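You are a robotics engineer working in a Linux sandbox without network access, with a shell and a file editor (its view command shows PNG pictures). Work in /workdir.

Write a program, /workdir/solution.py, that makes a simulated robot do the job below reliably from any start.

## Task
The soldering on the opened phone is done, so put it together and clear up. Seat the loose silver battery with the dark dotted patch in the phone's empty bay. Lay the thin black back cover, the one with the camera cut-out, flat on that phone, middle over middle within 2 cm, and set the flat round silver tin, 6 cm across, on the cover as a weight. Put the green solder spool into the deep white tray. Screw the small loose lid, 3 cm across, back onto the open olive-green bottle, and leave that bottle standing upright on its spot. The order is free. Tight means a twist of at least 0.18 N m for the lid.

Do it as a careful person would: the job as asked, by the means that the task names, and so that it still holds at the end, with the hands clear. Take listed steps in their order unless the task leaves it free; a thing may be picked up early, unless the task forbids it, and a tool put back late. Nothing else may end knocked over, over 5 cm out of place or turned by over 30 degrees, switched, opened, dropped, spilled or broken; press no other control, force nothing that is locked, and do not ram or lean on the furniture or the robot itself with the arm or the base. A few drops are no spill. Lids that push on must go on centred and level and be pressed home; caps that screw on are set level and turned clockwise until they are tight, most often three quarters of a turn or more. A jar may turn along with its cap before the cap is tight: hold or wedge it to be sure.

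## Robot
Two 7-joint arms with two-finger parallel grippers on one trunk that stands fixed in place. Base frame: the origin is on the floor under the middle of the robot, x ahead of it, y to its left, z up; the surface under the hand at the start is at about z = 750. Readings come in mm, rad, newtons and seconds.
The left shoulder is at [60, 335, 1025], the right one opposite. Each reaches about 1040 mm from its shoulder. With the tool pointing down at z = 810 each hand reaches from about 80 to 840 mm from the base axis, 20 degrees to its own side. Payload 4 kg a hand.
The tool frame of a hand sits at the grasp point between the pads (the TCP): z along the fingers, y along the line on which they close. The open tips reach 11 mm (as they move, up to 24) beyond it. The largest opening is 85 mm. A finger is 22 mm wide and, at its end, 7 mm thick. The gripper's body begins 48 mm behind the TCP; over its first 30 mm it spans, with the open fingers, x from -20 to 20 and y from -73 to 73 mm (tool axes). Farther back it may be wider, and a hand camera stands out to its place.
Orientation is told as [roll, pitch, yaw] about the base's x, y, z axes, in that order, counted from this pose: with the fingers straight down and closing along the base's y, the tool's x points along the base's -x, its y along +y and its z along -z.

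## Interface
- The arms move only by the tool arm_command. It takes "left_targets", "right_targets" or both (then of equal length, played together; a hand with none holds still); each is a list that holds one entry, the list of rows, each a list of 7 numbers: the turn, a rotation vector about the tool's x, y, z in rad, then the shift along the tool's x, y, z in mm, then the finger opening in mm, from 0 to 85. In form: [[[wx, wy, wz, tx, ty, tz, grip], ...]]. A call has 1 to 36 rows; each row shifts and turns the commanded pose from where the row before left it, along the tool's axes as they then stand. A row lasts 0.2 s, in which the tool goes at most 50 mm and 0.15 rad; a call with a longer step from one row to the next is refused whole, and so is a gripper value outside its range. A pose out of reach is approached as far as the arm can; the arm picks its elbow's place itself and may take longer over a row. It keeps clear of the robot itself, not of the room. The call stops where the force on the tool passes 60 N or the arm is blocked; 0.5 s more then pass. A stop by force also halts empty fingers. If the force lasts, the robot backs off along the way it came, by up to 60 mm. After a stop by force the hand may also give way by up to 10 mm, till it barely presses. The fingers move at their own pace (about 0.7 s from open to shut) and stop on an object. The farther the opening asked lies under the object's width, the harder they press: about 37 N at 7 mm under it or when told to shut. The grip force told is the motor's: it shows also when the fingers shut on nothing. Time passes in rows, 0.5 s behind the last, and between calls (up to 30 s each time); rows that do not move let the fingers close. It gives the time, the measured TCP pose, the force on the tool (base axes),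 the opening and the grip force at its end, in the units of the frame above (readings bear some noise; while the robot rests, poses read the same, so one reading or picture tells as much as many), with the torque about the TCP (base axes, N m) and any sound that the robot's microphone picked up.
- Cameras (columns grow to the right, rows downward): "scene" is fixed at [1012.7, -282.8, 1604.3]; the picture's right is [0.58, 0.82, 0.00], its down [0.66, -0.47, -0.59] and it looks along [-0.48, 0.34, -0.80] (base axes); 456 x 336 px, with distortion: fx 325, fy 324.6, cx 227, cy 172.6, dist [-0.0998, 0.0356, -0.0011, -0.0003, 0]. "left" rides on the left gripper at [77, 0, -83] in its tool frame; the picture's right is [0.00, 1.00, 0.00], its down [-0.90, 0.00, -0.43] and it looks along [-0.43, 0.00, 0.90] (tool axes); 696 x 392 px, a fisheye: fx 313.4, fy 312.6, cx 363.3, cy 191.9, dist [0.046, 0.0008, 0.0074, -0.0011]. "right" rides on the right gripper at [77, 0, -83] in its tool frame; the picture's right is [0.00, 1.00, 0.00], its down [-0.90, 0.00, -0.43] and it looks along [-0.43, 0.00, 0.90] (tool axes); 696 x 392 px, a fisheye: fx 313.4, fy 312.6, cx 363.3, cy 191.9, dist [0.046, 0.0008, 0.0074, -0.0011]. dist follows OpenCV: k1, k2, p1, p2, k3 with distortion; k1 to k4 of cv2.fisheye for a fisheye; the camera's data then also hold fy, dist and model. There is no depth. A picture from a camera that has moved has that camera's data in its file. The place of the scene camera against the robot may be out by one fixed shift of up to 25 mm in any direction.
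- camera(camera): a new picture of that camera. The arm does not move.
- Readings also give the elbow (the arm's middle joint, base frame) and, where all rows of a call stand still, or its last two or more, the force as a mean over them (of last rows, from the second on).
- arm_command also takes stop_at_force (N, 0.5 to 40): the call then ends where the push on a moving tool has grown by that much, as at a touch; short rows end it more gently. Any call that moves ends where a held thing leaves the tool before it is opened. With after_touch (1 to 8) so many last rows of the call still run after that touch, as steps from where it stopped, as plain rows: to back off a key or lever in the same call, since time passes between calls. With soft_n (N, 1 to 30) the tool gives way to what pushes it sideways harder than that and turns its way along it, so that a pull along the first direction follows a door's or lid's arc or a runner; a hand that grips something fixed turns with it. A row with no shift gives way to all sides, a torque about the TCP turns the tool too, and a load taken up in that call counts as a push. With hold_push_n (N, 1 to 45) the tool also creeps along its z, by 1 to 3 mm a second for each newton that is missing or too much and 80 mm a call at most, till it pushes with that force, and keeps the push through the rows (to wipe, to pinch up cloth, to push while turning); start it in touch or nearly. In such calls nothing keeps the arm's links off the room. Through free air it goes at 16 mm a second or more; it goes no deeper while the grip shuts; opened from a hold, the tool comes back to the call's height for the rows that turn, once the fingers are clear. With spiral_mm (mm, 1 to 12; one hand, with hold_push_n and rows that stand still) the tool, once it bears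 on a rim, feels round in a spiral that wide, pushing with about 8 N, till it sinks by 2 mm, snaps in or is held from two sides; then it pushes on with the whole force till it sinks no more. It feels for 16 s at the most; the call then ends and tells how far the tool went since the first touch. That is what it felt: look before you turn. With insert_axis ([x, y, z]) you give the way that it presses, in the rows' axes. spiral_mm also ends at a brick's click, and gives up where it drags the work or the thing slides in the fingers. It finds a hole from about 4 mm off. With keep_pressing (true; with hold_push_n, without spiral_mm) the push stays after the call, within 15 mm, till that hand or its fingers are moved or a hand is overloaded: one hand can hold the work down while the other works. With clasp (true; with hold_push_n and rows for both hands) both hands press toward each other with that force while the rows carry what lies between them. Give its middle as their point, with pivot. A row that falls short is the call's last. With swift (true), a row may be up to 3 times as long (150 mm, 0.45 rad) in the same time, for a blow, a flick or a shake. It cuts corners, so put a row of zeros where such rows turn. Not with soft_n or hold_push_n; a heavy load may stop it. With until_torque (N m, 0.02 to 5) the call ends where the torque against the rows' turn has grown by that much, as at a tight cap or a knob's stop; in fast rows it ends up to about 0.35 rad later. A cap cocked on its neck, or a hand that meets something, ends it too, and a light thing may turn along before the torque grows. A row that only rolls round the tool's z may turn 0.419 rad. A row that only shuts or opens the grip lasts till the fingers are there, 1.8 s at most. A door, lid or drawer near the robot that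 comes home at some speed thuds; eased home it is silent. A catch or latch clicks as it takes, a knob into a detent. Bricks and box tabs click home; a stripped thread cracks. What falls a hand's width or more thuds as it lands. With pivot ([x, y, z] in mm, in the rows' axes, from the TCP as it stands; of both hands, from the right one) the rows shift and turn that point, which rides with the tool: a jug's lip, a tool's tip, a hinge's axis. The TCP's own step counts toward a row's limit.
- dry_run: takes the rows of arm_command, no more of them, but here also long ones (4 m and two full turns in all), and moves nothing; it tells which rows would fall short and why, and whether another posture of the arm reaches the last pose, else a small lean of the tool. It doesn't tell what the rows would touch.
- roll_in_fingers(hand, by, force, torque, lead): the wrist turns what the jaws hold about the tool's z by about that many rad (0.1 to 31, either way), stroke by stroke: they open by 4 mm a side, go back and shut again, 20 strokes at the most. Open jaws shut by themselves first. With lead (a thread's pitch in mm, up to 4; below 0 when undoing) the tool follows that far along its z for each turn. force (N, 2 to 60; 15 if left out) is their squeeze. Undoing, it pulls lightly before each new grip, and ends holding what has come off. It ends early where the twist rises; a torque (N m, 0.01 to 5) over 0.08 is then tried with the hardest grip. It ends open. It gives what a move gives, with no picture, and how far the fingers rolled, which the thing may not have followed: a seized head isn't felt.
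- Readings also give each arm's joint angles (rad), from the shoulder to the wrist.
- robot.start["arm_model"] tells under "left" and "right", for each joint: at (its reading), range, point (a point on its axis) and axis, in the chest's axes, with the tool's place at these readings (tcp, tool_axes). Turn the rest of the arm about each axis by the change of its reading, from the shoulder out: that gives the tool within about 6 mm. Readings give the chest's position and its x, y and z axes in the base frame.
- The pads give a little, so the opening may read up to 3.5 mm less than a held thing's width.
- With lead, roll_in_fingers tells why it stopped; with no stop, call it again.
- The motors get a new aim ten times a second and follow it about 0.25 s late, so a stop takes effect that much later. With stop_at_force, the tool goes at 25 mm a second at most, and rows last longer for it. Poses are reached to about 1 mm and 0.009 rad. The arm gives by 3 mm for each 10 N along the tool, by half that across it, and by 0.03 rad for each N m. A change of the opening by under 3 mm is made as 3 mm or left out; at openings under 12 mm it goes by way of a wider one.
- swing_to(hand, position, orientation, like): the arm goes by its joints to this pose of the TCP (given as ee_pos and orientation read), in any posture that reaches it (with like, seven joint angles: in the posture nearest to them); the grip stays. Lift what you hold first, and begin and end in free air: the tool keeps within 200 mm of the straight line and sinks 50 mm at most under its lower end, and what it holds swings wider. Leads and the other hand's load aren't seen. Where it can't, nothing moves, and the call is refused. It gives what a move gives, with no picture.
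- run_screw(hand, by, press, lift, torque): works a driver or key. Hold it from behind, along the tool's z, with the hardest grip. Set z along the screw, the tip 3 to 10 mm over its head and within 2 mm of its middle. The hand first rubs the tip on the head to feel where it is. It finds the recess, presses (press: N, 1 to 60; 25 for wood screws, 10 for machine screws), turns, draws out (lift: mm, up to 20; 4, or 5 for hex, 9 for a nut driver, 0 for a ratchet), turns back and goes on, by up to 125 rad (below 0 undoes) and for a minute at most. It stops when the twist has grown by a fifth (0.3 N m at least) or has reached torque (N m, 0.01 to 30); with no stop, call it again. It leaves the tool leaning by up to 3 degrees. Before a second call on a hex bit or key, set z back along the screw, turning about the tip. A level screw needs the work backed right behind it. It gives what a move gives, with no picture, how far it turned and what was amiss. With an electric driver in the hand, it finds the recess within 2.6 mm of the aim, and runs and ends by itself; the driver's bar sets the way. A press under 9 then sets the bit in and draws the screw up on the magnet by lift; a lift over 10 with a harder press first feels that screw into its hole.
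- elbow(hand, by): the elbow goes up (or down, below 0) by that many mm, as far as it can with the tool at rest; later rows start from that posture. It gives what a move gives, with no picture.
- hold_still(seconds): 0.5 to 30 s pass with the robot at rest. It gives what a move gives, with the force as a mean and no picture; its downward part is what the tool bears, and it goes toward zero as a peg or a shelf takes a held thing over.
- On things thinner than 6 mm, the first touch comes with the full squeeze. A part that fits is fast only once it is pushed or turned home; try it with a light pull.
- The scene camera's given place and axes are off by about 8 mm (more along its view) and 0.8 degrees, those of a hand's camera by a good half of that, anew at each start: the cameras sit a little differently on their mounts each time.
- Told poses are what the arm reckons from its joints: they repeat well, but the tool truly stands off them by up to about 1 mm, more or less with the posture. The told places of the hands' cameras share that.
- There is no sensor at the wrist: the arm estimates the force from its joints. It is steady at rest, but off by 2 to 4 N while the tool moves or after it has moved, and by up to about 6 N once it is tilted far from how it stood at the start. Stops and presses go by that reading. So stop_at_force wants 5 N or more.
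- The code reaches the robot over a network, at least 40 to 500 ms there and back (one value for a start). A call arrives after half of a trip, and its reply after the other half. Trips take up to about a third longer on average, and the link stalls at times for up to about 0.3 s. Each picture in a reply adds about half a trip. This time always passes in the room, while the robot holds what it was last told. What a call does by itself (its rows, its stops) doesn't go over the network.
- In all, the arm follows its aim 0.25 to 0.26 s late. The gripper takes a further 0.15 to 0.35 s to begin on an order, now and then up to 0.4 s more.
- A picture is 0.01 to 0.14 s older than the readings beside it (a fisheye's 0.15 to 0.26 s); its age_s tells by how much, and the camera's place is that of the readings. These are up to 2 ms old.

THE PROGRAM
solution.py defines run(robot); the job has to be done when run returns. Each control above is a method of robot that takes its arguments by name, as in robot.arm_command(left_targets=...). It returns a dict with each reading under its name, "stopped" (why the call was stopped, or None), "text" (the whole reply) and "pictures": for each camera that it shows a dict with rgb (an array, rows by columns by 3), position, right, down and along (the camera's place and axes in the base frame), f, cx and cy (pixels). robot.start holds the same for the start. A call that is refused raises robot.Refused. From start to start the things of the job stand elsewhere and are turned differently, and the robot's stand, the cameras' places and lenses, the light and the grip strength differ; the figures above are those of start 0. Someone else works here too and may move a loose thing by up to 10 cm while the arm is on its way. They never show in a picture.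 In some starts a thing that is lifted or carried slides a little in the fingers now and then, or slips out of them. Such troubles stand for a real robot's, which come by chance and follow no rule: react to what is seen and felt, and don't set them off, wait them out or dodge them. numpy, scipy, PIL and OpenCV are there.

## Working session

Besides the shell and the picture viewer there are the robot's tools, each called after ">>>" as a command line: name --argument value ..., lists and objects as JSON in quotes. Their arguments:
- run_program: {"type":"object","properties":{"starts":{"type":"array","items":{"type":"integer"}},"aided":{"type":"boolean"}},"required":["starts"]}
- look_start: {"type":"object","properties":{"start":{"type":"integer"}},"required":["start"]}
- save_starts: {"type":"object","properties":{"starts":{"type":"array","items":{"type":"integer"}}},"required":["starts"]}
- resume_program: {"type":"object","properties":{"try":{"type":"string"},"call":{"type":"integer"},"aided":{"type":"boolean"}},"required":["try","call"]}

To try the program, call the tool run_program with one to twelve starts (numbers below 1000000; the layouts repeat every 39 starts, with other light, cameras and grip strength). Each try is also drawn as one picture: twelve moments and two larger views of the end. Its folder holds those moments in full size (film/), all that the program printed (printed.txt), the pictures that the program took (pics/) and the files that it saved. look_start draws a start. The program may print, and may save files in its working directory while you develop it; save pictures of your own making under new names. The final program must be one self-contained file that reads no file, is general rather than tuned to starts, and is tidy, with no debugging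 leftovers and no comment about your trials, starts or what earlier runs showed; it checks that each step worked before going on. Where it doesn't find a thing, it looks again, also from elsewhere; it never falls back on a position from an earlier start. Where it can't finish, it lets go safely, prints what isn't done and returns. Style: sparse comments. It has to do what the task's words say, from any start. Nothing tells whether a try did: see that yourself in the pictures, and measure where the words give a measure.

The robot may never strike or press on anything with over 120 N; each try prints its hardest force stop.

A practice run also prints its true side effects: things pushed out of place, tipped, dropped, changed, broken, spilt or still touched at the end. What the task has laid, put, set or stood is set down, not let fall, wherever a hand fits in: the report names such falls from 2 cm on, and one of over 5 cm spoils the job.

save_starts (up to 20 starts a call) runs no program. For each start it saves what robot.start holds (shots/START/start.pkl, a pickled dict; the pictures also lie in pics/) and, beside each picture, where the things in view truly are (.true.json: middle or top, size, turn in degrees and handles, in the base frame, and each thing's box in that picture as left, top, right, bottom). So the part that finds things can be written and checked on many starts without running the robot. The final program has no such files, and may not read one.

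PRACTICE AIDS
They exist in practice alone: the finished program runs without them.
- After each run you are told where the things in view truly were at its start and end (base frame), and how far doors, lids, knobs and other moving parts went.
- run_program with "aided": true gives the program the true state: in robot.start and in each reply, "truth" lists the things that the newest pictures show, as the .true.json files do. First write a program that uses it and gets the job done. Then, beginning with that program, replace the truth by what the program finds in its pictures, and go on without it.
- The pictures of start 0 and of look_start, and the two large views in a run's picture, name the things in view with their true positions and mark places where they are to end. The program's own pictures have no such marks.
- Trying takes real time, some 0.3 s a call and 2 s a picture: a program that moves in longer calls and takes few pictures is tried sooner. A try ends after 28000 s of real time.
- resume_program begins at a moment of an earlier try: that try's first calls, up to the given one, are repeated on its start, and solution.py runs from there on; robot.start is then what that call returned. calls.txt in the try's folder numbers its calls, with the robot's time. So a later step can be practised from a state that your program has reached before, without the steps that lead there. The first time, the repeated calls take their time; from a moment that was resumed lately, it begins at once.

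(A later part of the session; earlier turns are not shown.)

```bash
cd /workdir; cat src/c_find.py
```

```text
def line(start, end):
    """Edge elements: u, v and the direction of the normal."""
    count = max(2, round(apart(start, end) / 2.5))
    normal = np.arctan2(end[1] - start[1], end[0] - start[0]) + np.pi / 2
    return np.column_stack([np.linspace(start, end, count), np.full(count, normal)])


def box(back, front, right, left, corner=2.0):
    return np.vstack([line((back + corner, v), (front - corner, v)) for v in (right, left)]
                     + [line((u, right + corner), (u, left - corner)) for u in (back, front)])


def ring(radius, u=0.0, v=0.0, count=40):
    angles = np.linspace(0, 2 * np.pi, count, endpoint=False)
    return np.column_stack([u + radius * np.cos(angles), v + radius * np.sin(angles), angles])


def patch(back, front, right, left):
    return np.array(list(itertools.product(np.linspace(back, front, 9), np.linspace(right, left, 9))))


def band(inner, outer):
    return np.vstack([ring(radius, count=20)[:, :2] for radius in np.linspace(inner, outer, 4)])


def light(colours):
    return np.median(colours.mean(axis=1))


def tint(colours):
    return np.median(np.ptp(colours, axis=1) / (colours.max(axis=1) + 0.05))


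def mottle(colours):
    return np.subtract(*np.percentile(colours.mean(axis=1), [90, 10])) / (light(colours) + 0.1)


def ramp(value, bad, good):
    return float(np.clip((value - bad) / (good - bad), 0, 1))


def like_battery(look):
    body, dots = look(patch(6, 38, -25, 25)), look(patch(-34, -6, -22, 21))
    return [ramp(light(body), 0.25, 0.42), ramp(tint(body), 0.3, 0.18), ramp(light(dots) / light(body), 0.97, 0.8)]


def like_phone(look):
    bay, board = look(patch(8, 55, -25, 25)), look(patch(-72, -32, -30, 30))
    plate, beside = look(patch(67, 74, -26, -14)), look(patch(66, 76, 14, 30))
    return [ramp(tint(bay), 0.35, 0.2), ramp(tint(board), 0.45, 0.3), ramp(mottle(board), 0.12, 0.3),
            ramp(light(plate) / light(beside), 0.95, 1.15)]


def like_cover(look):
    body = look(patch(-25, 55, -30, 30))
    label = look(patch(64, 70, -22, 20))
    return [ramp(light(body), 0.62, 0.45), ramp(tint(body), 0.35, 0.22), ramp(light(label) / light(body), 0.95, 1.12)]


def like_lid(look):
    top, rim, around = look(band(2, 10)), look(band(11.5, 13.5)), look(band(20, 24))
    change = np.median(np.linalg.norm(around - np.median(top, axis=0), axis=1))
    return [ramp(tint(top), 0.3, 0.18), ramp(tint(rim), 0.3, 0.2), ramp(mottle(top), 1.1, 0.75),
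            ramp(light(rim) / light(top), 0.6, 0.78), ramp(light(top), 0.2, 0.3), ramp(change, 0.05, 0.15)]


def like_tin(look):
    top = look(band(3, 22))
    return [ramp(light(top), 0.35, 0.55), ramp(tint(top), 0.2, 0.12), ramp(mottle(top), 0.35, 0.2)]


def like_spool(look):
    hub, top, rim = look(band(1, 5)), look(band(12, 21)), look(band(23, 25))
    green = np.percentile((rim[:, 1] - np.maximum(rim[:, 0], rim[:, 2])) / (rim[:, 1] + 0.1), 75)
    return [ramp(light(hub) / light(top), 0.85, 0.6), ramp(green, 0.0, 0.05), ramp(tint(top), 0.55, 0.4)]


def olive(colours):
    red, green, blue = colours.T
    return np.mean((green > 1.3 * blue) & (green > 0.95 * red) & (green < 1.4 * red))


def like_bottle(look):
    return [ramp(olive(look(band(19, 24), 30)), 0.1, 0.3), ramp(light(look(band(1, 8))), 0.4, 0.26)]


def like_capped(look):
    top = look(band(2, 12))
    return [ramp(olive(look(band(19, 24), 30)), 0.05, 0.2), ramp(light(top), 0.15, 0.25), ramp(olive(top), 0.4, 0.2)]


def like_tray(look):
    floor = look(patch(-80, 80, -38, 38))
    bare = np.mean(floor.mean(axis=1) > 0.7 * light(floor))
    return [ramp(light(floor), 0.45, 0.62), ramp(tint(floor), 0.22, 0.13), ramp(bare, 0.55, 0.7)]


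Shape = collections.namedtuple("Shape", "name top height radius period enough looks edges")
Find = collections.namedtuple("Find", "xy yaw z score lean", defaults=[1.0, np.zeros(2)])
BATTERY = Shape("battery", TABLE + 6, 4, 55, 2 * np.pi, 0.8, like_battery,
                np.vstack([box(-44.5, 44.5, -32.5, 32.5), box(-37.6, -2, -26.2, 24)]))
PHONE = Shape("phone", TABLE + 9, 7, 88, 2 * np.pi, 0.8, like_phone,
              np.vstack([box(-79.4, 79.3, -36, 36, 8), box(65, 76, -28.3, -11.6, 1), line((-72.6, -28), (-72.6, -12))]))
COVER = Shape("cover", TABLE + 15.5, 2.5, 88, 2 * np.pi, 0.7, like_cover,
              np.vstack([box(-80.5, 80.5, -37, 37, 8), ring(14.5, -55, -19), box(62, 72, -27, 23)]))
LID = Shape("lid", TABLE + 12.5, 10.5, 16, 0, 0.86, like_lid, ring(15.8))
TIN = Shape("tin", TABLE + 14, 14, 30, 0, 0.68, like_tin, np.vstack([ring(27), ring(30)]))
SPOOL = Shape("spool", TABLE + 28, 26, 25, 0, 0.65, like_spool, np.vstack([ring(7.5), ring(25)]))
BOTTLE = Shape("bottle", TABLE + 83, 83, 26, 0, 0.6, like_bottle, ring(13))
CAPPED = Shape("bottle", TABLE + 86.5, 86.5, 26, 0, 0.6, like_capped, ring(15.8))
TRAY = Shape("tray", TABLE + 32, 32, 120, np.pi, 0.76, like_tray, box(-104, 104, -59, 59, 10))


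def spread(local, xy, yaw):
    return np.asarray(xy[:2]) + local[:, :1] * unit(yaw) + local[:, 1:2] * unit(yaw + np.pi / 2)


def raised(xy, z):
    return np.concatenate([xy, np.full(xy.shape[:-1] + (1,), z)], -1)


def merit(view, points):
    """Pixels a square millimetre: the weight of a view at these points."""
    away = view.position - points
    return view.focal[0] ** 2 * np.maximum(away[..., 2], 0) / np.linalg.norm(away, axis=-1) ** 3


def edge_field(views, points, step):
    """Edge strength and doubled edge direction on a grid, merged over the views."""
    total, weights = np.zeros(points.shape[:2] + (2,), np.float32), np.full(points.shape[:2], 1e-3, np.float32)
    for view in views:
        colours, seen = view.sample(points, blur=True)
        tone = cv2.GaussianBlur(np.sqrt(colours + 0.02), (0, 0), 0.6)
        du, dv = (cv2.Sobel(tone, -1, *order, scale=1 / (8 * step)) for order in ((0, 1), (1, 0)))
        uu, vv, uv = (du * du).sum(2), (dv * dv).sum(2), (du * dv).sum(2)
        weight = cv2.erode(seen.astype(np.uint8), np.ones((3, 3))) * merit(view, points) ** 2
        total += np.dstack([uu - vv, 2 * uv]) * (weight / (uu + vv + 0.01 ** 2))[..., None]
        weights += weight
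    return total / weights[..., None], weights


def candidates(shape, views, centre, half, z, count):
    """Poses at which the shape's edges lie best on those in the pictures."""
    step = 1.5 if shape.radius < 40 else 2.0
    reach = int(np.linalg.norm(shape.edges[:, :2], axis=1).max() / step) + 2
    points = grid(centre, np.add(half, reach * step), step, z)
    field = cv2.GaussianBlur(edge_field(views, points, step)[0], (0, 0), 0.7)
    best = turns = 0
    for yaw in np.arange(0, shape.period or 0.01, 2.2 * step / shape.radius):
        rows, columns = (np.round(spread(shape.edges, (0, 0), yaw) / step).astype(int) + reach).T
        mask = np.zeros((2 * reach + 1, 2 * reach + 1, 2), np.float32)
        np.add.at(mask, (rows, columns), unit(2 * (shape.edges[:, 2] + yaw)).T)
        match = cv2.matchTemplate(field, mask, cv2.TM_CCORR)
        best, turns = np.maximum(match, best), np.where(match > best, yaw, turns)
    peaks = np.argwhere(best >= cv2.dilate(best, np.ones((9, 9))))
    peaks = sorted(map(tuple, peaks), key=lambda peak: -best[peak])[:count]
    return [(points[row + reach, column + reach, :2], float(turns[row, column])) for row, column in peaks]


def fit(shape, views, xy, yaw, z, window=4.0):
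    """Shift the shape a little onto the strongest edges next to it; a round one may swell, another turn."""
    offsets = np.arange(-window - 3, window + 3.01, 0.25)
    turn, swell = 1 / shape.radius if shape.period else 0, 0.0
    for span in (window, 1.0):
        places, normals = spread(shape.edges, xy, yaw), unit(shape.edges[:, 2] + yaw).T
        points = raised(places[:, None] + (offsets[:, None] + swell) * normals[:, None], z)
        votes = np.zeros(points.shape[:2])
        for view in views:
            colours, seen = view.sample(points, blur=True)
            tone = gaussian_filter1d(np.sqrt(colours + 0.02), 2, axis=1, order=1)
            slope = np.linalg.norm(tone, axis=2) * 4
            weight = seen.all(axis=1) * merit(view, points[:, 0]) ** 2
            votes += weight[:, None] * (slope / (slope.max(axis=1, keepdims=True) + 0.01)) ** 2
        lever = places - xy
        third = turn * (lever[:, 0] * normals[:, 1] - lever[:, 1] * normals[:, 0]) if turn else np.full(len(lever), 0.3)
        effect, steps = np.column_stack([normals, third]), np.linspace(-span, span, 11)
        moves = np.array(sorted(itertools.product(steps, repeat=3), key=np.linalg.norm))
        index = np.clip((moves @ effect.T - offsets[0]) / 0.25, 0, len(offsets) - 1.001)
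        low, each = index.astype(int), np.arange(len(places))
        move = moves[(votes[each, low] * (low + 1 - index) + votes[each, low + 1] * (index - low)).sum(1).argmax()]
        xy, yaw, swell = xy + move[:2], yaw + move[2] * turn, 0.0 if turn else 0.3 * move[2]
    return xy, wrap(yaw)


def rating(shape, views, xy, yaw, z):
    """From 0 to 1: how well edges and colours bear the shape out at this pose."""
    half = np.abs(shape.edges[:, :2]).max(axis=0) + 5
    field, weights = edge_field(views, grid(xy, half, 1.0, z, yaw), 1.0)
    support = []
    for offset in (-1, 0, 1):
        cells = tuple(np.round(shape.edges[:, :2] + offset * unit(shape.edges[:, 2]).T + np.round(half)).astype(int).T)
        support.append((field[cells] * unit(2 * shape.edges[:, 2]).T).sum(1))
    shown = weights[cells] > 0.01
    if shown.mean() < 0.3:
        return 0.0
    verdicts = []
    for view in views:
        def look(local, drop=0.0):
            colours, seen = view.sample(raised(spread(local, xy, yaw), z - drop)[None])
            return colours[seen] if seen.mean() > 0.3 else np.full((1, 3), np.nan)
        marks = [mark for mark in shape.looks(look) if np.isfinite(mark)]
        if marks:
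            verdicts.append((min(marks), merit(view, at(xy, z)) ** 2 + 1e-6))
    looks = np.average([v for v, _ in verdicts], weights=[w for _, w in verdicts]) if verdicts else 0.0
    return float(np.max(support, axis=0)[shown].mean() * ramp(shown.mean(), 0.0, 0.6) * looks)


def best_views(views, point, radius):
    return sorted(views, key=lambda view: -merit(view, point) * view.shows(point, radius))[:3]


def locate(shape, views, centre=(690, 60), half=(420, 400), z=None):
    """The level pose within a rectangle that the pictures bear out best."""
    z, finds = z or shape.top, []
    for xy, yaw in candidates(shape, views, centre, half, z, 12):
        useful = best_views(views, at(xy, z), shape.radius)
        xy, yaw = fit(shape, useful, xy, yaw, z)
        finds.append(Find(xy, yaw, z, rating(shape, useful, xy, yaw, z)))
    return max(finds, key=lambda find: find.score)


def settle(shape, views, find):
    """Fit height and lean as well, for a thing that may have come to lie on others."""
    views, normals = best_views(views, at(find.xy, find.z), shape.radius), unit(shape.edges[:, 2]).T
    turn = 1 / shape.radius if shape.period else 0

    def moved(step):
        return Find(find.xy + step[:2], find.yaw + step[2] * turn, find.z + step[3], 0, step[4:] * turn)

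    def dullness(step, widths):
        pose, total = moved(step), 0.0
        rings = [spread(shape.edges[:, :2] + width * normals, pose.xy, pose.yaw) for width in np.r_[widths, -widths]]
        for view in views:
            colours, seen = view.levelled(pose).sample(raised(np.array(rings), pose.z), blur=True)
            change = np.linalg.norm(np.subtract(*np.split(np.sqrt(colours + 0.02), 2)), axis=2)
            total -= np.mean(np.where(seen.all(axis=0), np.tanh(change / 0.2), 0.3))
        return total

    step = np.zeros(6)
    for widths, size in (((1, 2, 3), 5), ((0.6, 1.2, 2), 3), ((0.5, 1), 1.5)):
        start = step + size * np.vstack([np.zeros(6), np.eye(6)])
        step = minimize(dullness, step, (np.array(widths),), "Nelder-Mead",
                        options={"initial_simplex": start, "xatol": 0.1, "fatol": 1e-3}).x
    step[4:] *= np.linalg.norm(step[4:]) * turn > 0.04
    pose = moved(step)
    return pose._replace(score=rating(shape, [view.levelled(pose) for view in views], *pose[:3]))
```

```bash
cd /workdir; cat src/d_arm.py; cat src/dev.py
```

```text
class Arm:
    """One arm, moved by TCP position and the angles heading, tilt and roll."""

    def __init__(self, robot, hand, readings):
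        self.robot, self.hand, self.readings = robot, hand, readings
        self.grip = min(85.0, self.gap)
        self.aim, self.axes = self.measured()

    def read(self, name):
        return self.readings[f"{self.hand}_{name}"]

    def measured(self):
        return self.pos, Rotation.from_euler("xyz", self.read("orientation")).as_matrix() @ LEVEL

    @property
    def pos(self):
        return np.array(self.read("ee_pos"), float)

    @property
    def gap(self):
        return float(self.read("finger_gap"))

    @property
    def tilt(self):
        return float(np.arctan2(self.axes[2, 0], -self.axes[2, 2]))

    @property
    def heading(self):
        """Counted on the branch that the last joint is on, so that no turn crosses its stop."""
        spin = self.read("joint angles")[6] * (1 if self.hand == "right" else -1)
        rough = bearing(self.pos, self.hand) + spin
        return rough + wrap(np.arctan2(self.axes[0, 1], -self.axes[1, 1]) - rough)

    @property
    def twisted(self):
        """Whether the elbow has swung far out or the wrist has flipped."""
        joints = self.read("joint angles")
        return abs(joints[2]) > 1.6 or abs(joints[4]) > 1.8

    def call(self, control, **arguments):
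        """Rows count from the commanded pose, which gives way to the measured one after a stop or a miss."""
        self.readings.update(getattr(self.robot, control)(**arguments))
        pos, axes = self.measured()
        if self.readings["stopped"] or np.linalg.norm(pos - self.aim) > 4 or np.abs(axes - self.axes).max() > 0.025:
            self.aim, self.axes = pos, axes
        return self.readings["stopped"]

    def send(self, rows, **options):
        for first in range(0, len(rows), 36):
            part = [[float(v) for v in row] + [float(self.grip)] for row in rows[first:first + 36]]
            for row in part:
                self.aim = self.aim + self.axes @ row[3:6]
                self.axes = self.axes @ Rotation.from_rotvec(row[:3]).as_matrix()
            stopped = self.call("arm_command", **{f"{self.hand}_targets": [part]}, **options)
            if stopped:
                return stopped
        return None

    def poses(self, points, step, heading=None, tilt=None, roll=0.0):
        """Positions and angles through `points`, the turn spread evenly over the whole way."""
        way = np.array([self.aim, *points], float)
        start, ahead = np.array([self.heading, self.tilt, -np.arcsin(self.axes[2, 1])]), bearing(way[-1], self.hand)
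        heading = start[0] if heading is None else ahead + wrap(heading - ahead)
        turn = [heading, start[1] if tilt is None else tilt, roll] - start
        legs = np.linalg.norm(np.diff(way, axis=0), axis=1) + 1e-6
        marks = np.r_[0, np.cumsum(legs)] / legs.sum()
        for leg, begin, end in zip(legs, marks, marks[1:]):
            count = int(np.ceil(max(leg / step, np.linalg.norm(turn) * (end - begin) / 0.125)))
            for share in np.linspace(begin, end, count + 1)[1:]:
                yield np.array([np.interp(share, marks, column) for column in way.T]), start + turn * share

    def rows(self, points, step, *goal):
        rows, here, axes = [], self.aim, self.axes
        for there, angles in self.poses(points, step, *goal):
            turned = frame(*angles)
            rows.append([*Rotation.from_matrix(axes.T @ turned).as_rotvec(), *(axes.T @ (there - here))])
            here, axes = there, turned
        return rows

    def go(self, *points, angles=(), grip=None, step=45.0, pause=False, **options):
        if grip is not None:
            self.grip = grip
        stopped = self.send(self.rows(points, step, *angles) + [STILL] * (2 if pause else 0), **options)
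        if stopped or np.linalg.norm(self.pos - points[-1]) > 25:
            raise Trouble(f"the {self.hand} arm did not get there ({stopped or 'out of reach'})")

    def swing(self, point, heading, tilt):
        """Go there by the joints, ending with the elbow straight above the arm."""
        side, ahead = 1 if self.hand == "right" else -1, bearing(point, self.hand)
        spin = wrap(heading - ahead)
        like = [side * ahead, 0.5, 0.0, 1.7, 0.0, 1.04 - tilt * np.cos(spin), side * spin]
        turn = Rotation.from_matrix(frame(heading, tilt) @ LEVEL).as_euler("xyz")
        stopped = self.call("swing_to", hand=self.hand, position=[float(v) for v in point],
                            orientation=[float(v) for v in turn], like=[float(v) for v in like])
        if stopped:
            raise Trouble(f"the {self.hand} arm did not get there ({stopped})")

    def set_grip(self, grip):
        self.grip = grip
        self.send([STILL])

    def touch(self, xy, level, angles=()):
        """Sink gently to a touch that is expected with the TCP at `level`; gives the height of the touch."""
        first = None
        for _ in range(3):
            rows = self.rows([at(xy, min(level + 5, self.pos[2]))], 4.0, *angles)
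            rows += [[0, 0, 0, *(self.axes.T @ UP * -1.5)]] * 13
            if not self.send(rows, stop_at_force=6):
                level = self.pos[2] - 6
                continue
            if self.pos[2] < level + 3 or (first and abs(self.pos[2] - first) < 2):
                return self.pos[2]
            first = self.pos[2]
            self.go(self.pos + 4 * UP, angles=angles)
        raise Trouble("no firm touch was felt")


import pickle as _pk, traceback as _tb, sys as _sys
_real_run = run
_NAMES={'battery':'phone battery','phone':'opened phone','cover':'back cover','lid':'lid','tin':'alcohol pad tin','spool':'solder spool','bottle':'flux bottle','tray':'white tray'}
_TRACE=[]
def _note(*a): _TRACE.append(' '.join(str(x) for x in a))
class Spy:
    def __init__(s,rb): s.rb=rb; s.start=rb.start; s.Refused=rb.Refused; s.log=[('start',{},rb.start)]; s.truth={}; s.t=0; s.upd(rb.start)
    def upd(s,r):
        s.t=r.get('t',s.t)
        for t in r.get('truth',[]):
            if not (t['name']=='lid' and t['centre'][0]>900): s.truth[t['name']]=t
    def __getattr__(s,n):
        f=getattr(s.rb,n)
        def g(**k):
            r=f(**k); s.log.append((n,k,r)); s.upd(r)
            fr=_sys._getframe(1); names=[]
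            while fr:
                if fr.f_code.co_name not in('call','send','g','attempt','chain','run','<module>','_run_code','_run_module_as_main'): names.append(fr.f_code.co_name)
                fr=fr.f_back
                if len(names)>3: break
            if n=='camera': _note(len(s.log)-1,'  pic',names[1:3])
            else:
                h=k.get('hand') or ('left' if 'left_targets' in k else 'right')
                _note(len(s.log)-1,'t%.0f'%s.t,h[0],'<'.join(names[:3]),r[h+'_ee_pos'],'F',r[h+'_wrist_force'],'g',r[h+'_finger_gap'],'q',np.round(r[h+'_joint angles'],1).tolist() if n!='arm_command' else '',(r['stopped'] or '')[:70],r.get('fingers rolled',''),r.get('strokes',''),*['SOUND '+str(b) for a,b in r.items() if 'sound' in a or 'heard' in a or 'micro' in a])
            return r
        return g
_SPY=[None]
_locate=locate
_settle=settle
def settle(shape,views,f): return _rep(shape,views,_settle(shape,views,f),'SET')
def locate(shape,views,*a,**k): return _rep(shape,views,_locate(shape,views,*a,**k),'LOC')
def _rep(shape,views,f,tag):
    t=_SPY[0].truth.get(_NAMES[shape.name]); e=''
    if t: c=t.get('top',t.get('centre')); e='err %s %.1f ztrue %s tilt %s'%(np.round(f.xy-c[:2],1),np.degrees(wrap(f.yaw-rad(t.get('yaw',0)))) if shape.period else 0,t.get('foot_top_z'),t.get('tilt'))
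    _note('     '+tag,shape.name,len(views),'%.2f'%f.score,np.round(f.xy,1),'%.1f z%.1f'%(np.degrees(f.yaw),f.z),np.round(np.degrees(f.lean)) if f.lean.any() else '',e,'LOW' if f.score<shape.enough+.05 else '')
    return f
_Job=Job
class Job(_Job):
    def __init__(s,rb): super().__init__(rb); _SPY.append(s)
    def attempt(s,step): _note('=====',step.__name__); return super().attempt(step)
    def let_go(s): _note('!!!!! let_go',_sys.exc_info()[1]); return super().let_go()
def run(robot):
    rb=_SPY[0]=Spy(robot)
    try: _real_run(rb)
    except Exception: _tb.print_exc()
    print('t',rb.t)
    _pk.dump(rb.log,open('log.pkl','wb')); open('trace.txt','w').write('\n'.join(_TRACE))
    j=_SPY[-1]; _pk.dump((j.mount,j.white),open('cal.pkl','wb'))
```

```bash
cd /workdir; cat src/e_job.py
```

```text
# Finger openings; spare: the tips' height over the ground; lift: the load's, with room for it to slide; least tilt.
Grasp = collections.namedtuple("Grasp", "width wide shut spare lift tilt")
Hold = collections.namedtuple("Hold", "shape yaw tilt depth")
GRASPS = {"battery": Grasp(65, 75, 56, -0.4, 46, 0), "cover": Grasp(74, 84, 70, 0.2, 44, 0),
          "lid": Grasp(31.5, 48, 0, 2, 48, 0), "tin": Grasp(60, 78, 45, 1.5, 52, 20),
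          "spool": Grasp(50, 68, 35, 3, 64, 20), "bottle": Grasp(51.5, 85, 30, 27, 46, 50)}
# The point looked at, heading, tilt and distance.
SURVEY = [((510, 220), -140, 15, 290), ((450, -10), -45, 3, 280), ((760, -120), -35, 32, 330),
          ((850, 80), -15, 42, 330), ((790, 280), 0, 30, 330), ((540, 140), 65, 22, 290)]
HIGH = TABLE + 145
BAY = 18.7
# Half the turn of a stroke on the lid; within it the left hand stays clear of the right one's camera.
SWEEP = rad(46)


def viewpoint(xy, heading, tilt, distance):
    axes = frame(heading, tilt)
    return at(xy, TABLE) - axes @ (np.array([-0.33, 0, 0.944]) * distance + CAMERA)


def overreach(point, heading, tilt):
    """How awkward a pose is for the left arm; over 100 it is at or past the arm's limits."""
    stretch = np.linalg.norm(point - frame(heading, tilt)[:, 2] * WRIST - SHOULDER["left"])
    spin = np.degrees(abs(wrap(heading - bearing(point))))
    return 5 * max(stretch - 700, 310 - stretch, 0) + 10 * max(spin - 152, 0)


def hand_balls(point, heading, tilt, gap):
    """Centres and radii of balls that wrap the hand."""
    balls = [(0, 0, -90, 52), (0, 0, -135, 50), (81, 0, -93, 20)]
    for side in (-1, 1):
        balls += [(0, side * (gap / 2 + 3), 6, 12), (0, side * (gap / 2 + 8), -22, 17), (0, side * 50, -58, 24)]
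    balls = np.array(balls)
    return point + balls[:, :3] @ frame(heading, tilt).T, balls[:, 3]


def workable(xy):
    """Whether both hands reach a bottle there well."""
    reach = np.linalg.norm(xy[..., :2] - SHOULDER["left"][:2], axis=-1)
    return (reach > 470) & (reach < 680) & (xy[..., 1] > 140) & (xy[..., 1] < 300)


def aligned(thing, xy, yaw, shift, turn):
    return apart(thing.xy, xy) < shift and abs(wrap(thing.yaw - yaw)) < turn


class Job:
    def __init__(self, robot):
        self.robot = robot
        readings = dict(robot.start)
        self.left, self.right = Arm(robot, "left", readings), Arm(robot, "right", readings)
        self.mount, self.white = np.zeros(6), np.ones(3)
        self.shots, self.overview, self.blocked = [], [], []
        self.known, self.homes = {}, {}
        self.hold = self.rim = None
        self.bottle, self.turned = BOTTLE, 0.0

    # Looking

    def snap(self, keep=False):
        shot = self.robot.camera(camera="left")["pictures"]["left"], self.left.gap
        if keep:
            self.shots.append(shot)
        return View(*shot, self.mount, self.white)

    def recalibrate(self):
        self.mount = calibrate([View(*shot) for shot in self.shots])
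        return [View(*shot, self.mount, self.white) for shot in self.shots]

    def survey(self, offset=0.0):
        views = []
        for xy, heading, tilt, distance in SURVEY:
            heading, tilt = rad(heading + offset), rad(tilt)
            self.fly(viewpoint(xy, heading, tilt, distance), heading, tilt, 85)
            views.append(self.snap(keep=not self.overview))
        return views

    def prepare(self):
        self.right.go(self.right.pos + [0, 60, 20], grip=30)
        self.park_right()
        xy, heading, tilt, distance = SURVEY[0]
        self.left.swing(viewpoint(xy, rad(heading), rad(tilt), distance) + 60 * UP, rad(heading), rad(tilt))
        table = [view.sample(grid((860, 120), (90, 200), 5, TABLE)) for view in self.survey()]
        self.white = np.median(np.concatenate([colours[seen] for colours, seen in table]), axis=0)
        self.overview = self.recalibrate()
        for shape in (BOTTLE, TRAY, SPOOL, PHONE, BATTERY, COVER, TIN, LID):
            self.note(shape, locate(shape, self.overview))

    def note(self, shape, find, least=None):
        """Keep and give a find that is good enough."""
        if find.score < (least or shape.enough):
            return None
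        self.known[shape.name] = find
        return find

    def confirm(self, shape, view, expected, half=14):
        """The thing's pose if the view shows it close to the expected one."""
        find = locate(shape, [view.levelled(expected)], expected.xy, (half, half), expected.z)
        return self.note(shape, find._replace(lean=expected.lean), 0.85 * shape.enough)

    def look_round(self, xy):
        views = []
        for side in (-1, 1):
            heading, point = bearing(xy) - 0.5 * side, xy + 65 * side * unit(bearing(xy) + np.pi / 2)
            tilt = min(rad(np.arange(5, 65, 5)),
                       key=lambda t: overreach(viewpoint(point, heading, t, 280), heading, t) + 20 * abs(t - 0.35))
            self.fly(viewpoint(point, heading, tilt, 280), heading, tilt, 85)
            views.append(self.snap())
        return views

    def where(self, shape):
        """The thing's last known pose; if there is none, it is looked for anew."""
        return self.known.get(shape.name) or self.search(shape)

    def search(self, shape, near=None):
        """Look for a thing that may lie anywhere, also on others: first round `near`, then all over."""
        forms = (BOTTLE, CAPPED) if shape is self.bottle and "lid" in self.homes else (shape,)
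        self.known.pop(shape.name, None)
        for offset in (20, -20) if near is None else (None, 20, -20):
            views, area = (self.survey(offset), ()) if offset else (self.look_round(near), (near, (170, 170)))
            finds = [(settle(form, views, locate(form, views, *area, z=TABLE + form.height + rise)), form)
                     for form in forms for rise in (1, 9, 17)]
            find, form = max(finds, key=lambda pair: pair[0].score)
            if not self.note(form, find):
                continue
            if form is not shape:
                self.bottle = form
                raise Trouble(f"the bottle turns out to be {'open' if form is BOTTLE else 'capped'}")
            return find
        raise Trouble(f"the {shape.name} was not found")

    def visit(self, shape, pose_for, gap, keep=False):
        """Bring the open hand over the thing, following it if it has been moved."""
        thing = self.where(shape)
        for _ in range(3):
            point, heading, tilt = pose_for(thing)
            self.fly(point - 70 * frame(heading, tilt)[:, 2], heading, tilt, gap)
            seen = self.confirm(shape, self.snap(keep), thing)
            turn = wrap(seen.yaw - thing.yaw) if seen and shape.period else 0.0
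            if seen and abs(turn) < 0.2:
                return seen, wrap(heading + turn), tilt
            thing = seen or self.search(shape, thing.xy)
        raise Trouble(f"the {shape.name} could not be made out from close by")

    # Choosing poses and ways

    def posts(self, but):
        """Upright cylinders (x, y, radius, top) that the hand has to keep off."""
        posts = [(0, 0, 0, 0)]
        if "bottle" in self.known and but.name != "bottle":
            posts += [(*self.known["bottle"].xy, 26, TABLE + 66), (*self.known["bottle"].xy, 16, TABLE + 88)]
        if "tray" in self.known:
            tray = self.known["tray"]
            posts += [(*xy, 3, tray.z) for xy in spread(TRAY.edges[::3], tray.xy, tray.yaw)]
        return np.array(posts)

    def strain(self, shape, point, heading, tilt, bottom=np.inf):
        """The cost of a pose: reach, and nearness of the hand and of a load with its underside at `bottom`."""
        posts = self.posts(shape)
        centres, radii = hand_balls(point, heading, tilt, GRASPS[shape.name].wide)
        level = np.maximum(np.linalg.norm(centres[:, None, :2] - posts[:, :2], axis=2) - posts[:, 2], 0)
        room = (np.hypot(level, np.maximum(centres[:, 2:] - posts[:, 3], 0)) - radii[:, None]).min()
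        for x, y, radius, _ in posts[posts[:, 3] > bottom - min(shape.height, 25)]:
            room = min(room, apart(point, (x, y)) - radius - shape.radius - 8)
        return overreach(point, heading, tilt) + 8 * max(14 - room, 0)

    def clutter(self, shape, xy, headings):
        """For each heading, how unlike the free ground the places of the fingers look."""
        wide = GRASPS[shape.name].wide
        around = band(wide / 2 + 2, wide / 2 + 24)
        points = raised(around + xy, TABLE + 4)
        odd = np.ones(len(points))
        for view in best_views(self.overview, at(xy, TABLE), wide)[:2]:
            colours, seen = view.sample(points[None])
            change = np.sqrt(colours[0]) - np.median(np.sqrt(colours[0]), axis=0)
            odd = np.minimum(odd, np.where(seen[0], 0.5 * abs(change.mean(axis=1)) + 2 * np.ptp(change, axis=1), 1))
        weights = np.sin(np.arctan2(around[:, 1], around[:, 0]) - np.array(headings)[:, None]) ** 10
        return 300 * (weights @ odd) / weights.sum(axis=1)

    def free_heading(self, shape, point, tilt, picking=False):
        """Cost and heading of the best way to face a round thing."""
        headings = bearing(point) + rad(np.arange(-130, 131, 10))
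        costs = np.array([self.strain(shape, point, h, tilt) + 12 * abs(h - bearing(point)) for h in headings])
        if picking:
            costs += self.clutter(shape, point[:2], headings)
            for xy, heading in self.blocked:
                costs += 80 * (apart(xy, point) < 20) * np.cos(headings - heading) ** 8
        return costs.min(), headings[costs.argmin()]

    def grasp_pose(self, shape, thing, goal):
        """The pose for taking the thing that also allows setting it down at `goal`."""
        grasp, options = GRASPS[shape.name], []
        for tilt in rad(np.arange(grasp.tilt, 71, 4)):
            rise = grasp.spare + tip_depth(grasp.width, tilt) - shape.height
            here, there = at(thing.xy, thing.z + rise), at(goal.xy, goal.z + rise)
            if shape.period:
                for heading, signed in itertools.product((thing.yaw, thing.yaw + np.pi), (tilt, -tilt)):
                    end = heading + goal.yaw - thing.yaw
                    cost = self.strain(shape, here, heading, signed) + self.strain(shape, there, end, signed)
                    turn = abs(wrap(heading - bearing(here)) - wrap(end - bearing(there)))
                    options.append((cost + 3 * turn + 300 * tilt, here, heading, signed))
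            else:
                cost, heading = self.free_heading(shape, here, tilt, picking=True)
                options.append((cost + self.free_heading(shape, there, tilt)[0] + 100 * tilt, here, heading, tilt))
        return min(options, key=lambda option: option[0])[1:]

    def heading_for(self, goal):
        """The heading with which to set the load down at `goal`."""
        if self.hold.shape.period:
            return goal.yaw - self.hold.yaw
        return self.free_heading(self.hold.shape, at(goal.xy, goal.z + self.hold.depth), self.hold.tilt)[1]

    def route(self, goal, heading, bottom):
        """Points to carry the load through: straight, round the bottle or over it."""
        arm, shape = self.left, self.hold.shape
        routes = [[goal], [at(arm.pos, goal[2] + 60), goal + 60 * UP, goal]]
        if "bottle" in self.known:
            for radius, angle in itertools.product((110, 150), rad(np.arange(0, 360, 30))):
                via = self.known["bottle"].xy + radius * unit(angle)
                if via[0] < max(arm.pos[0], goal[0]):
                    routes.append([at(via, goal[2]), goal])

        def cost(points):
            worst = max(self.strain(shape, point, *angles[:2], bottom + point[2] - goal[2])
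                        for point, angles in arm.poses(points, 20, heading))
            return worst + 0.3 * np.linalg.norm(np.diff([arm.pos, *points], axis=0), axis=1).sum()

        return min(routes, key=cost)

    # Moving

    def park_right(self):
        self.right.swing([730, -190, 1240], rad(12), rad(62))

    def fly(self, point, heading, tilt, gap):
        """Take the empty left hand to a pose, above everything on the table."""
        arm = self.left
        if apart(arm.pos, point) > 30 or abs(wrap(heading - arm.heading)) + abs(tilt - arm.tilt) > 0.3:
            if arm.pos[2] < HIGH - 10:
                arm.go(at(arm.pos, HIGH))
            above = at(point, max(point[2], HIGH))
            if not arm.twisted:
                with contextlib.suppress(Trouble):
                    arm.go(above, angles=(heading, tilt), grip=gap)
            if arm.twisted or np.linalg.norm(arm.pos - above) > 10:
                arm.go(at(arm.pos, max(arm.pos[2], HIGH + 40)))
                arm.swing(above + 40 * UP, heading, tilt)
        arm.go(point, angles=(heading, tilt), grip=gap, pause=True)

    def holding(self):
        return self.hold is not None and abs(self.left.gap - GRASPS[self.hold.shape.name].width) < 3.5

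    def check_hold(self):
        if not self.holding():
            raise Trouble(f"the {self.hold.shape.name} is not in the fingers")

    def close_in(self, arm, point, angles):
        """Bring open fingers round the bottle in short, watched steps: it tips easily."""
        top = self.known["bottle"]
        for back in (46, 23, 0):
            seen = self.confirm(self.bottle, self.snap(), top)
            if not seen or apart(seen.xy, top.xy) > 7:
                raise Trouble("the bottle has been moved")
            arm.go(point - back * frame(*angles)[:, 2], angles=angles, step=5, stop_at_force=8)

    def pick(self, shape, goal):
        """Take a thing that is to go to `goal`; for a low one the fingers first feel for the ground."""
        arm, grasp = self.left, GRASPS[shape.name]
        thing, heading, tilt = self.visit(shape, lambda seen: self.grasp_pose(shape, seen, goal), grasp.wide)
        ground, rise = thing.z - shape.height, grasp.spare + tip_depth(grasp.width, tilt)
        angles = heading, tilt - thing.lean @ unit(heading + np.pi / 2), thing.lean @ unit(heading)
        xy = thing.xy + (rise - shape.height) * tipped(thing.lean)[:2, 2]
        if shape is self.bottle:
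            self.close_in(arm, at(xy, ground + rise), angles)
        else:
            depth = tip_depth(arm.gap, tilt)
            arm.go(at(xy, thing.z + depth + 8), angles=angles, step=20)
            felt = arm.touch(xy, ground + depth, angles) - depth
            if felt > ground + max(3.2, shape.height / 2):
                self.blocked.append((thing.xy, heading))
                self.draw_back(85)
                self.search(shape, thing.xy)
                raise Trouble(f"something is in the way beside the {shape.name}")
            arm.go(at(xy, max(felt, ground - 2.5) + rise), angles=angles)
        arm.set_grip(grasp.shut)
        self.hold = Hold(shape, thing.yaw - heading, tilt, arm.pos[2] - thing.z)
        self.check_hold()
        self.homes.setdefault(shape.name, thing)

    def carry(self, xy, heading):
< truncated lines 293-297 >
...      arm.go(*self.route(at(xy, level), heading, bottom), angles=(heading, self.hold.tilt), step=30, pause=True)
        self.check_hold()

    def look_past(self):
        """A view without the load, and how far ahead of the TCP that lies; its turn in the fingers is noted."""
        arm, shape, view = self.left, self.hold.shape, self.snap()
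        load, ahead = Find(arm.pos[:2], arm.heading + self.hold.yaw, arm.pos[2] - self.hold.depth), 0.0
        if shape.period:
            seen = locate(shape, [view], load.xy, (14, 14), load.z)
            if seen.score > 0.6 and abs(wrap(seen.yaw - load.yaw)) < 0.1:
                load, ahead = seen, (seen.xy - load.xy) @ unit(arm.heading)
                self.hold = self.hold._replace(yaw=seen.yaw - arm.heading)
        outline = spread(shape.edges[:, :2] + 3 * unit(shape.edges[:, 2]).T, load.xy, load.yaw)
        view.hide(np.vstack([raised(outline, load.z - drop) for drop in (0, shape.height)]))
        return view, ahead

    def set_down(self, goal, ahead=0.0):
        """Lower the load till it rests, open and draw back; gives the height of the tips at the touch."""
        arm, (shape, _, tilt, depth) = self.left, self.hold
        grasp, heading = GRASPS[shape.name], self.heading_for(goal) if shape.period else arm.heading
        xy = goal.xy - ahead * unit(heading)
        arm.go(at(xy, min(arm.pos[2], goal.z + depth + 30)), angles=(heading, tilt), step=20)
        level = arm.touch(xy, goal.z + depth, (heading, tilt))
        self.check_hold()
        self.known[shape.name], self.hold = goal._replace(z=level - depth), None
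        arm.set_grip(min(grasp.width + 8, grasp.wide))
        self.draw_back(grasp.wide)
        return level - tip_depth(grasp.width, tilt)

    def draw_back(self, gap):
        arm = self.left
        arm.go(arm.pos + 14 * UP, arm.pos - 70 * arm.axes[:, 2], step=20)
        arm.go(arm.pos, grip=gap, pause=True)

    def check_place(self, shape, half=14):
        """Where the thing is that the hand has just left."""
        left = self.known[shape.name]
        return self.confirm(shape, self.snap(), left, half) or self.search(shape, left.xy)

    def nudge(self, thing, goal, rub=0):
        """Press on a flat thing and draw it to `goal`, rubbing it round by `rub` there; gives the height of its top."""
        arm, depth = self.left, tip_depth(20)
        heading = min((thing.yaw, thing.yaw + np.pi), key=lambda h: abs(wrap(h - arm.heading)))
        if apart(arm.pos, thing.xy) > 30 or arm.pos[2] > HIGH:
            self.fly(at(thing.xy, thing.z + 70), heading, 0.0, 20)
        arm.go(at(thing.xy, thing.z + depth + 14), angles=(heading, 0.0), grip=20)
        level = arm.touch(thing.xy, thing.z + depth) - 4
        arm.go(at(thing.xy, level), at(goal.xy, level), angles=(heading + wrap(goal.yaw - thing.yaw),), step=2)
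        if rub:
            star = [goal.xy + rub * out * unit(goal.yaw + angle) for angle in rad([0, 90, 180, 270]) for out in (1, 0)]
            arm.go(*[at(xy, level) for xy in star], step=2.1)
        arm.go(at(goal.xy, level + 20))
        top = arm.touch(goal.xy, goal.z + depth - 2) - depth
        self.draw_back(85)
        return top

    def let_go(self):
        """After trouble: put the load back, free both hands and find what was lost."""
        arm, hold = self.left, self.hold
        with contextlib.suppress(Trouble):
            self.release_bottle()
        if self.holding():
            try:
                home = self.homes[hold.shape.name]
                self.carry(home.xy, self.heading_for(home))
                self.set_down(home)
                return
            except Trouble:
                if self.holding():
                    arm.touch(arm.pos, TABLE + hold.shape.height + hold.depth)
        self.hold = None
        arm.set_grip(min(85, max(arm.gap + 10, GRASPS[hold.shape.name].wide if hold else 0)))
        if arm.pos[2] < HIGH:
            self.draw_back(85)
        if hold:
            self.search(hold.shape, arm.pos[:2])

    # The steps

    def in_tray(self, spool):
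        tray = self.where(TRAY)
        return (abs(spread((spool.xy - tray.xy)[None], (0, 0), -tray.yaw)) < (80, 36)).all() and spool.z < tray.z + 6

    def stow_spool(self):
        tray = self.where(TRAY)
        if self.in_tray(self.where(SPOOL)):
            return
        goal = Find(tray.xy, 0.0, TABLE + 3 + SPOOL.height)
        self.pick(SPOOL, goal)
        for _ in range(3):
            heading = self.heading_for(goal)
            self.carry(goal.xy - 70 * unit(heading), heading)
            view = self.look_past()[0]
            tray = self.confirm(TRAY, view, tray, 120)
            if not tray:
                self.known.pop("tray")
                raise Trouble("the tray is not where it was")
            goal, moved = goal._replace(xy=tray.xy), apart(goal.xy, tray.xy)
            if moved < 15:
                break
        self.carry(goal.xy, heading)
        self.set_down(goal)
        self.check_place(TRAY, 30)
        if not self.in_tray(self.check_place(SPOOL, 25)):
            raise Trouble("the spool does not stand in the tray")

    def inspect_phone(self):
        def pose_for(phone):
            heading = min((phone.yaw, phone.yaw + np.pi), key=lambda h: abs(wrap(h - bearing(phone.xy))))
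            return at(phone.xy, phone.z), heading, 0.0

        keep = len(self.shots) <= len(SURVEY)
        phone = self.visit(PHONE, pose_for, 85, keep)[0]
        return keep and self.confirm(PHONE, self.recalibrate()[-1], phone) or phone

    def lay(self, shape, goal):
        self.pick(shape, goal)
        self.carry(goal.xy, self.heading_for(goal))
        return self.set_down(goal, self.look_past()[1])

    def seat_battery(self):
        phone, top = self.inspect_phone(), np.inf
        bay = Find(phone.xy + BAY * unit(phone.yaw), phone.yaw, phone.z)
        if self.rim is None or not aligned(self.where(BATTERY), bay.xy, bay.yaw, 25, 0.3):
            self.rim = np.clip(self.lay(BATTERY, bay._replace(z=phone.z + 4)), phone.z - 1, phone.z + 2)
        for _ in range(5):
            view = self.snap()
            phone = self.confirm(PHONE, view, phone) or self.search(PHONE, phone.xy)
            bay = Find(phone.xy + BAY * unit(phone.yaw), phone.yaw, phone.z)
            battery = self.confirm(BATTERY, view, bay, 30) or self.search(BATTERY, bay.xy)
            if not aligned(battery, bay.xy, bay.yaw, 25, 0.3):
                raise Trouble("the battery is not at the bay")
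            if top < self.rim + 1 and aligned(battery, bay.xy, bay.yaw, 2, 0.04):
                return
            top = self.nudge(battery, bay, rub=4)
        raise Trouble("the battery does not sink into the bay")

    def lay_cover(self):
        phone, cover = self.known["phone"], self.where(COVER)
        goal = Find(phone.xy, phone.yaw, phone.z + COVER.height)
        if not aligned(cover, goal.xy, goal.yaw, 30, 0.5):
            self.lay(COVER, goal)
            cover = self.check_place(COVER, 30)
        for _ in range(3):
            if aligned(cover, goal.xy, goal.yaw, 8, 0.12):
                return
            if not aligned(cover, goal.xy, goal.yaw, 30, 0.5):
                break
            self.nudge(cover, goal)
            cover = self.check_place(COVER, 30)
        raise Trouble("the cover is not squarely on the phone")

    def weigh_cover(self):
        self.lay_cover()
        phone, cover = self.known["phone"], self.known["cover"]
        goal = Find(cover.xy, 0.0, cover.z + TIN.height)
        self.pick(TIN, goal)
        heading = self.heading_for(goal)
        self.carry(goal.xy - 45 * unit(heading), heading)
        cover = self.confirm(COVER, self.look_past()[0], cover, 30)
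        if not cover or not aligned(cover, phone.xy, phone.yaw, 12, 0.2):
            self.known.pop("cover")
            raise Trouble("the cover has shifted")
        self.carry(goal.xy, heading)
        self.set_down(goal)
        if apart(self.check_place(TIN).xy, goal.xy) > 14:
            raise Trouble("the tin is not on the cover")

    def work_spot(self):
        """The plainest patch of the table that both hands reach well."""
        views, points = self.look_round(np.array([630, 220])), grid((630, 220), (170, 140), 2, TABLE + 1)
        field, weights = edge_field(views, points, 2)
        busy = np.where(weights > 0.01, np.linalg.norm(field, axis=2) ** 2, 1).astype(np.float32)
        disc = cv2.getStructuringElement(cv2.MORPH_ELLIPSE, (45, 45)).astype(np.float32)
        cost = cv2.filter2D(busy, -1, disc / disc.sum()) + 0.0001 * np.linalg.norm(points[..., :2] - (640, 210), axis=2)
        cost[~workable(points)] = np.inf
        return points[np.unravel_index(cost.argmin(), cost.shape)][:2]

    def move_bottle(self, xy):
        goal = Find(xy, 0.0, self.bottle.top)
        self.pick(self.bottle, goal)
        self.carry(xy, self.heading_for(goal))
        self.set_down(goal)
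        if apart(self.check_place(self.bottle).xy, xy) > 12:
            raise Trouble("the bottle does not stand where it was set")

    def beside_bottle(self, distance):
        """A place and heading from which the left hand faces the bottle across the right hand's way."""
        xy = self.known["bottle"].xy
        heading = bearing(xy, "right") - np.pi / 2
        return xy - distance * unit(heading), heading

    def over_bottle(self):
        """The bottle's top as seen from straight above."""
        def pose_for(top):
            xy, heading = self.beside_bottle(55)
            return at(xy, top.z - 20), heading, 0.0

        return self.visit(self.bottle, pose_for, 50)[0]

    def fetch_bottle(self):
        if not (workable(self.where(self.bottle).xy) and workable(self.over_bottle().xy)):
            self.move_bottle(self.work_spot())

    def steady_bottle(self):
        """Take hold of the bottle with the right hand, while the left one watches; gives the bottle's top."""
        left, right, top = self.left, self.right, self.known["bottle"]
        angles = bearing(top.xy, "right"), rad(72)
        axis = frame(*angles)[:, 2]
        point = at(top.xy, TABLE + 52) - 9 * axis
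        right.swing(point - 100 * axis + 130 * UP, *angles)
        right.go(point - 70 * axis, angles=angles, grip=85)
        left.go(at(self.beside_bottle(55)[0], left.aim[2]), step=30, pause=True)
        self.close_in(right, point, angles)
        right.set_grip(30)
        top = self.confirm(self.bottle, self.snap(), top)
        if not top or abs(right.gap - GRASPS["bottle"].width) > 4:
            raise Trouble("the right hand did not get hold of the bottle")
        left.go(at(top.xy, left.aim[2]), angles=(angles[0] + SWEEP,))
        return top

    def release_bottle(self):
        left, right = self.left, self.right
        if right.pos[2] > HIGH + 100:
            return
        if not self.holding():
            left.set_grip(max(left.gap + 4, 50))
        try:
            left.go(at(left.pos, HIGH + 10), step=15)
            left.go(at(self.beside_bottle(150)[0], HIGH + 10))
        finally:
            right.set_grip(85)
            back = right.aim - 75 * right.axes[:, 2]
            right.go(back, back + 130 * UP, step=25)
            self.park_right()

    def start_lid(self):
        """With the right hand on the bottle, set the lid down onto the start of the thread."""
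        arm, bottle = self.left, self.known["bottle"]
        self.pick(LID, bottle)
        xy, heading = self.beside_bottle(150)
        self.carry(bottle.xy - 130 * unit(bearing(bottle.xy)), heading)
        arm.go(at(arm.aim, HIGH - 30), at(xy, HIGH), step=30)
        mouth = self.steady_bottle()
        rim = mouth.z + LID.height + self.hold.depth
        for shift in ((0, 0), (3, 0), (-3, 0), (0, 3), (0, -3)):
            arm.go(at(mouth.xy + shift, rim + 12), step=20)
            self.check_hold()
            sunk = max(arm.touch(mouth.xy + shift, rim - 3) - 2.5, rim - 3.3)
            for feel in ({}, {"spiral_mm": 5}):
                if not feel or arm.pos[2] > sunk:
                    arm.send([STILL] * 5, hold_push_n=10, **feel)
            self.check_hold()
            if arm.pos[2] < sunk or arm.send(arm.rows([arm.pos + 14 * UP], 2.0), stop_at_force=10) and self.holding():
                self.hold, self.bottle, self.turned = None, CAPPED, 0.0
                self.known["bottle"] = mouth._replace(z=mouth.z + 3.5)
                return
        raise Trouble("the lid does not find the thread")

    def close_bottle(self):
        arm = self.left
        self.fetch_bottle()
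        if self.bottle is BOTTLE:
            self.start_lid()
        else:
            xy, heading = self.beside_bottle(150)
            self.fly(at(xy, HIGH), heading, 0.0, 46)
            self.steady_bottle()
        top = self.known["bottle"]
        for _ in range(9):
            if arm.gap > 40:
                arm.go(at(top.xy, top.z + 15), angles=(bearing(top.xy, "right") + SWEEP, 0.0), grip=46, step=10)
            stopped = arm.call("roll_in_fingers", hand="left", by=2 * SWEEP, force=20, torque=0.3, lead=3) or ""
            self.turned += arm.readings["fingers rolled"]
            stuck = "torque asked for" in stopped and arm.readings["fingers rolled"] < 0.2
            if arm.gap < 25 or (stuck and self.turned < 2.5):
                break
            if stuck:
                self.release_bottle()
                return
        raise Trouble("the lid does not come tight")

    def return_bottle(self):
        home = self.homes.get("bottle")
        if home and apart(self.where(self.bottle).xy, home.xy) > 12:
            self.move_bottle(home.xy)

    def attempt(self, step):
        for _ in range(6):
            try:
                step()
                return True
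            except (Trouble, self.robot.Refused) as trouble:
                print(f"{step.__name__}: {trouble}")
                with contextlib.suppress(Trouble, self.robot.Refused):
                    self.let_go()
        return False

    def chain(self, *steps):
        """Do steps that build on each other; gives what is left undone."""
        for index, (step, _) in enumerate(steps):
            if not self.attempt(step):
                return [aim for _, aim in steps[index:]]
        return []


def run(robot):
    job = Job(robot)
    if not job.attempt(job.prepare):
        print("Nothing is done: the table could not be surveyed.")
        return
    undone = job.chain((job.stow_spool, "spool into the tray"))
    undone += job.chain((job.seat_battery, "battery into its bay"), (job.lay_cover, "cover onto the phone"),
                        (job.weigh_cover, "tin onto the cover"))
    undone += job.chain((job.close_bottle, "lid tight on the bottle"))
    undone += job.chain((job.return_bottle, "bottle back on its spot"))
    with contextlib.suppress(Trouble, robot.Refused):
        job.left.go(at(job.left.pos, HIGH + 30))
    print("Not done: " + "; ".join(undone) if undone else "All done.")
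```

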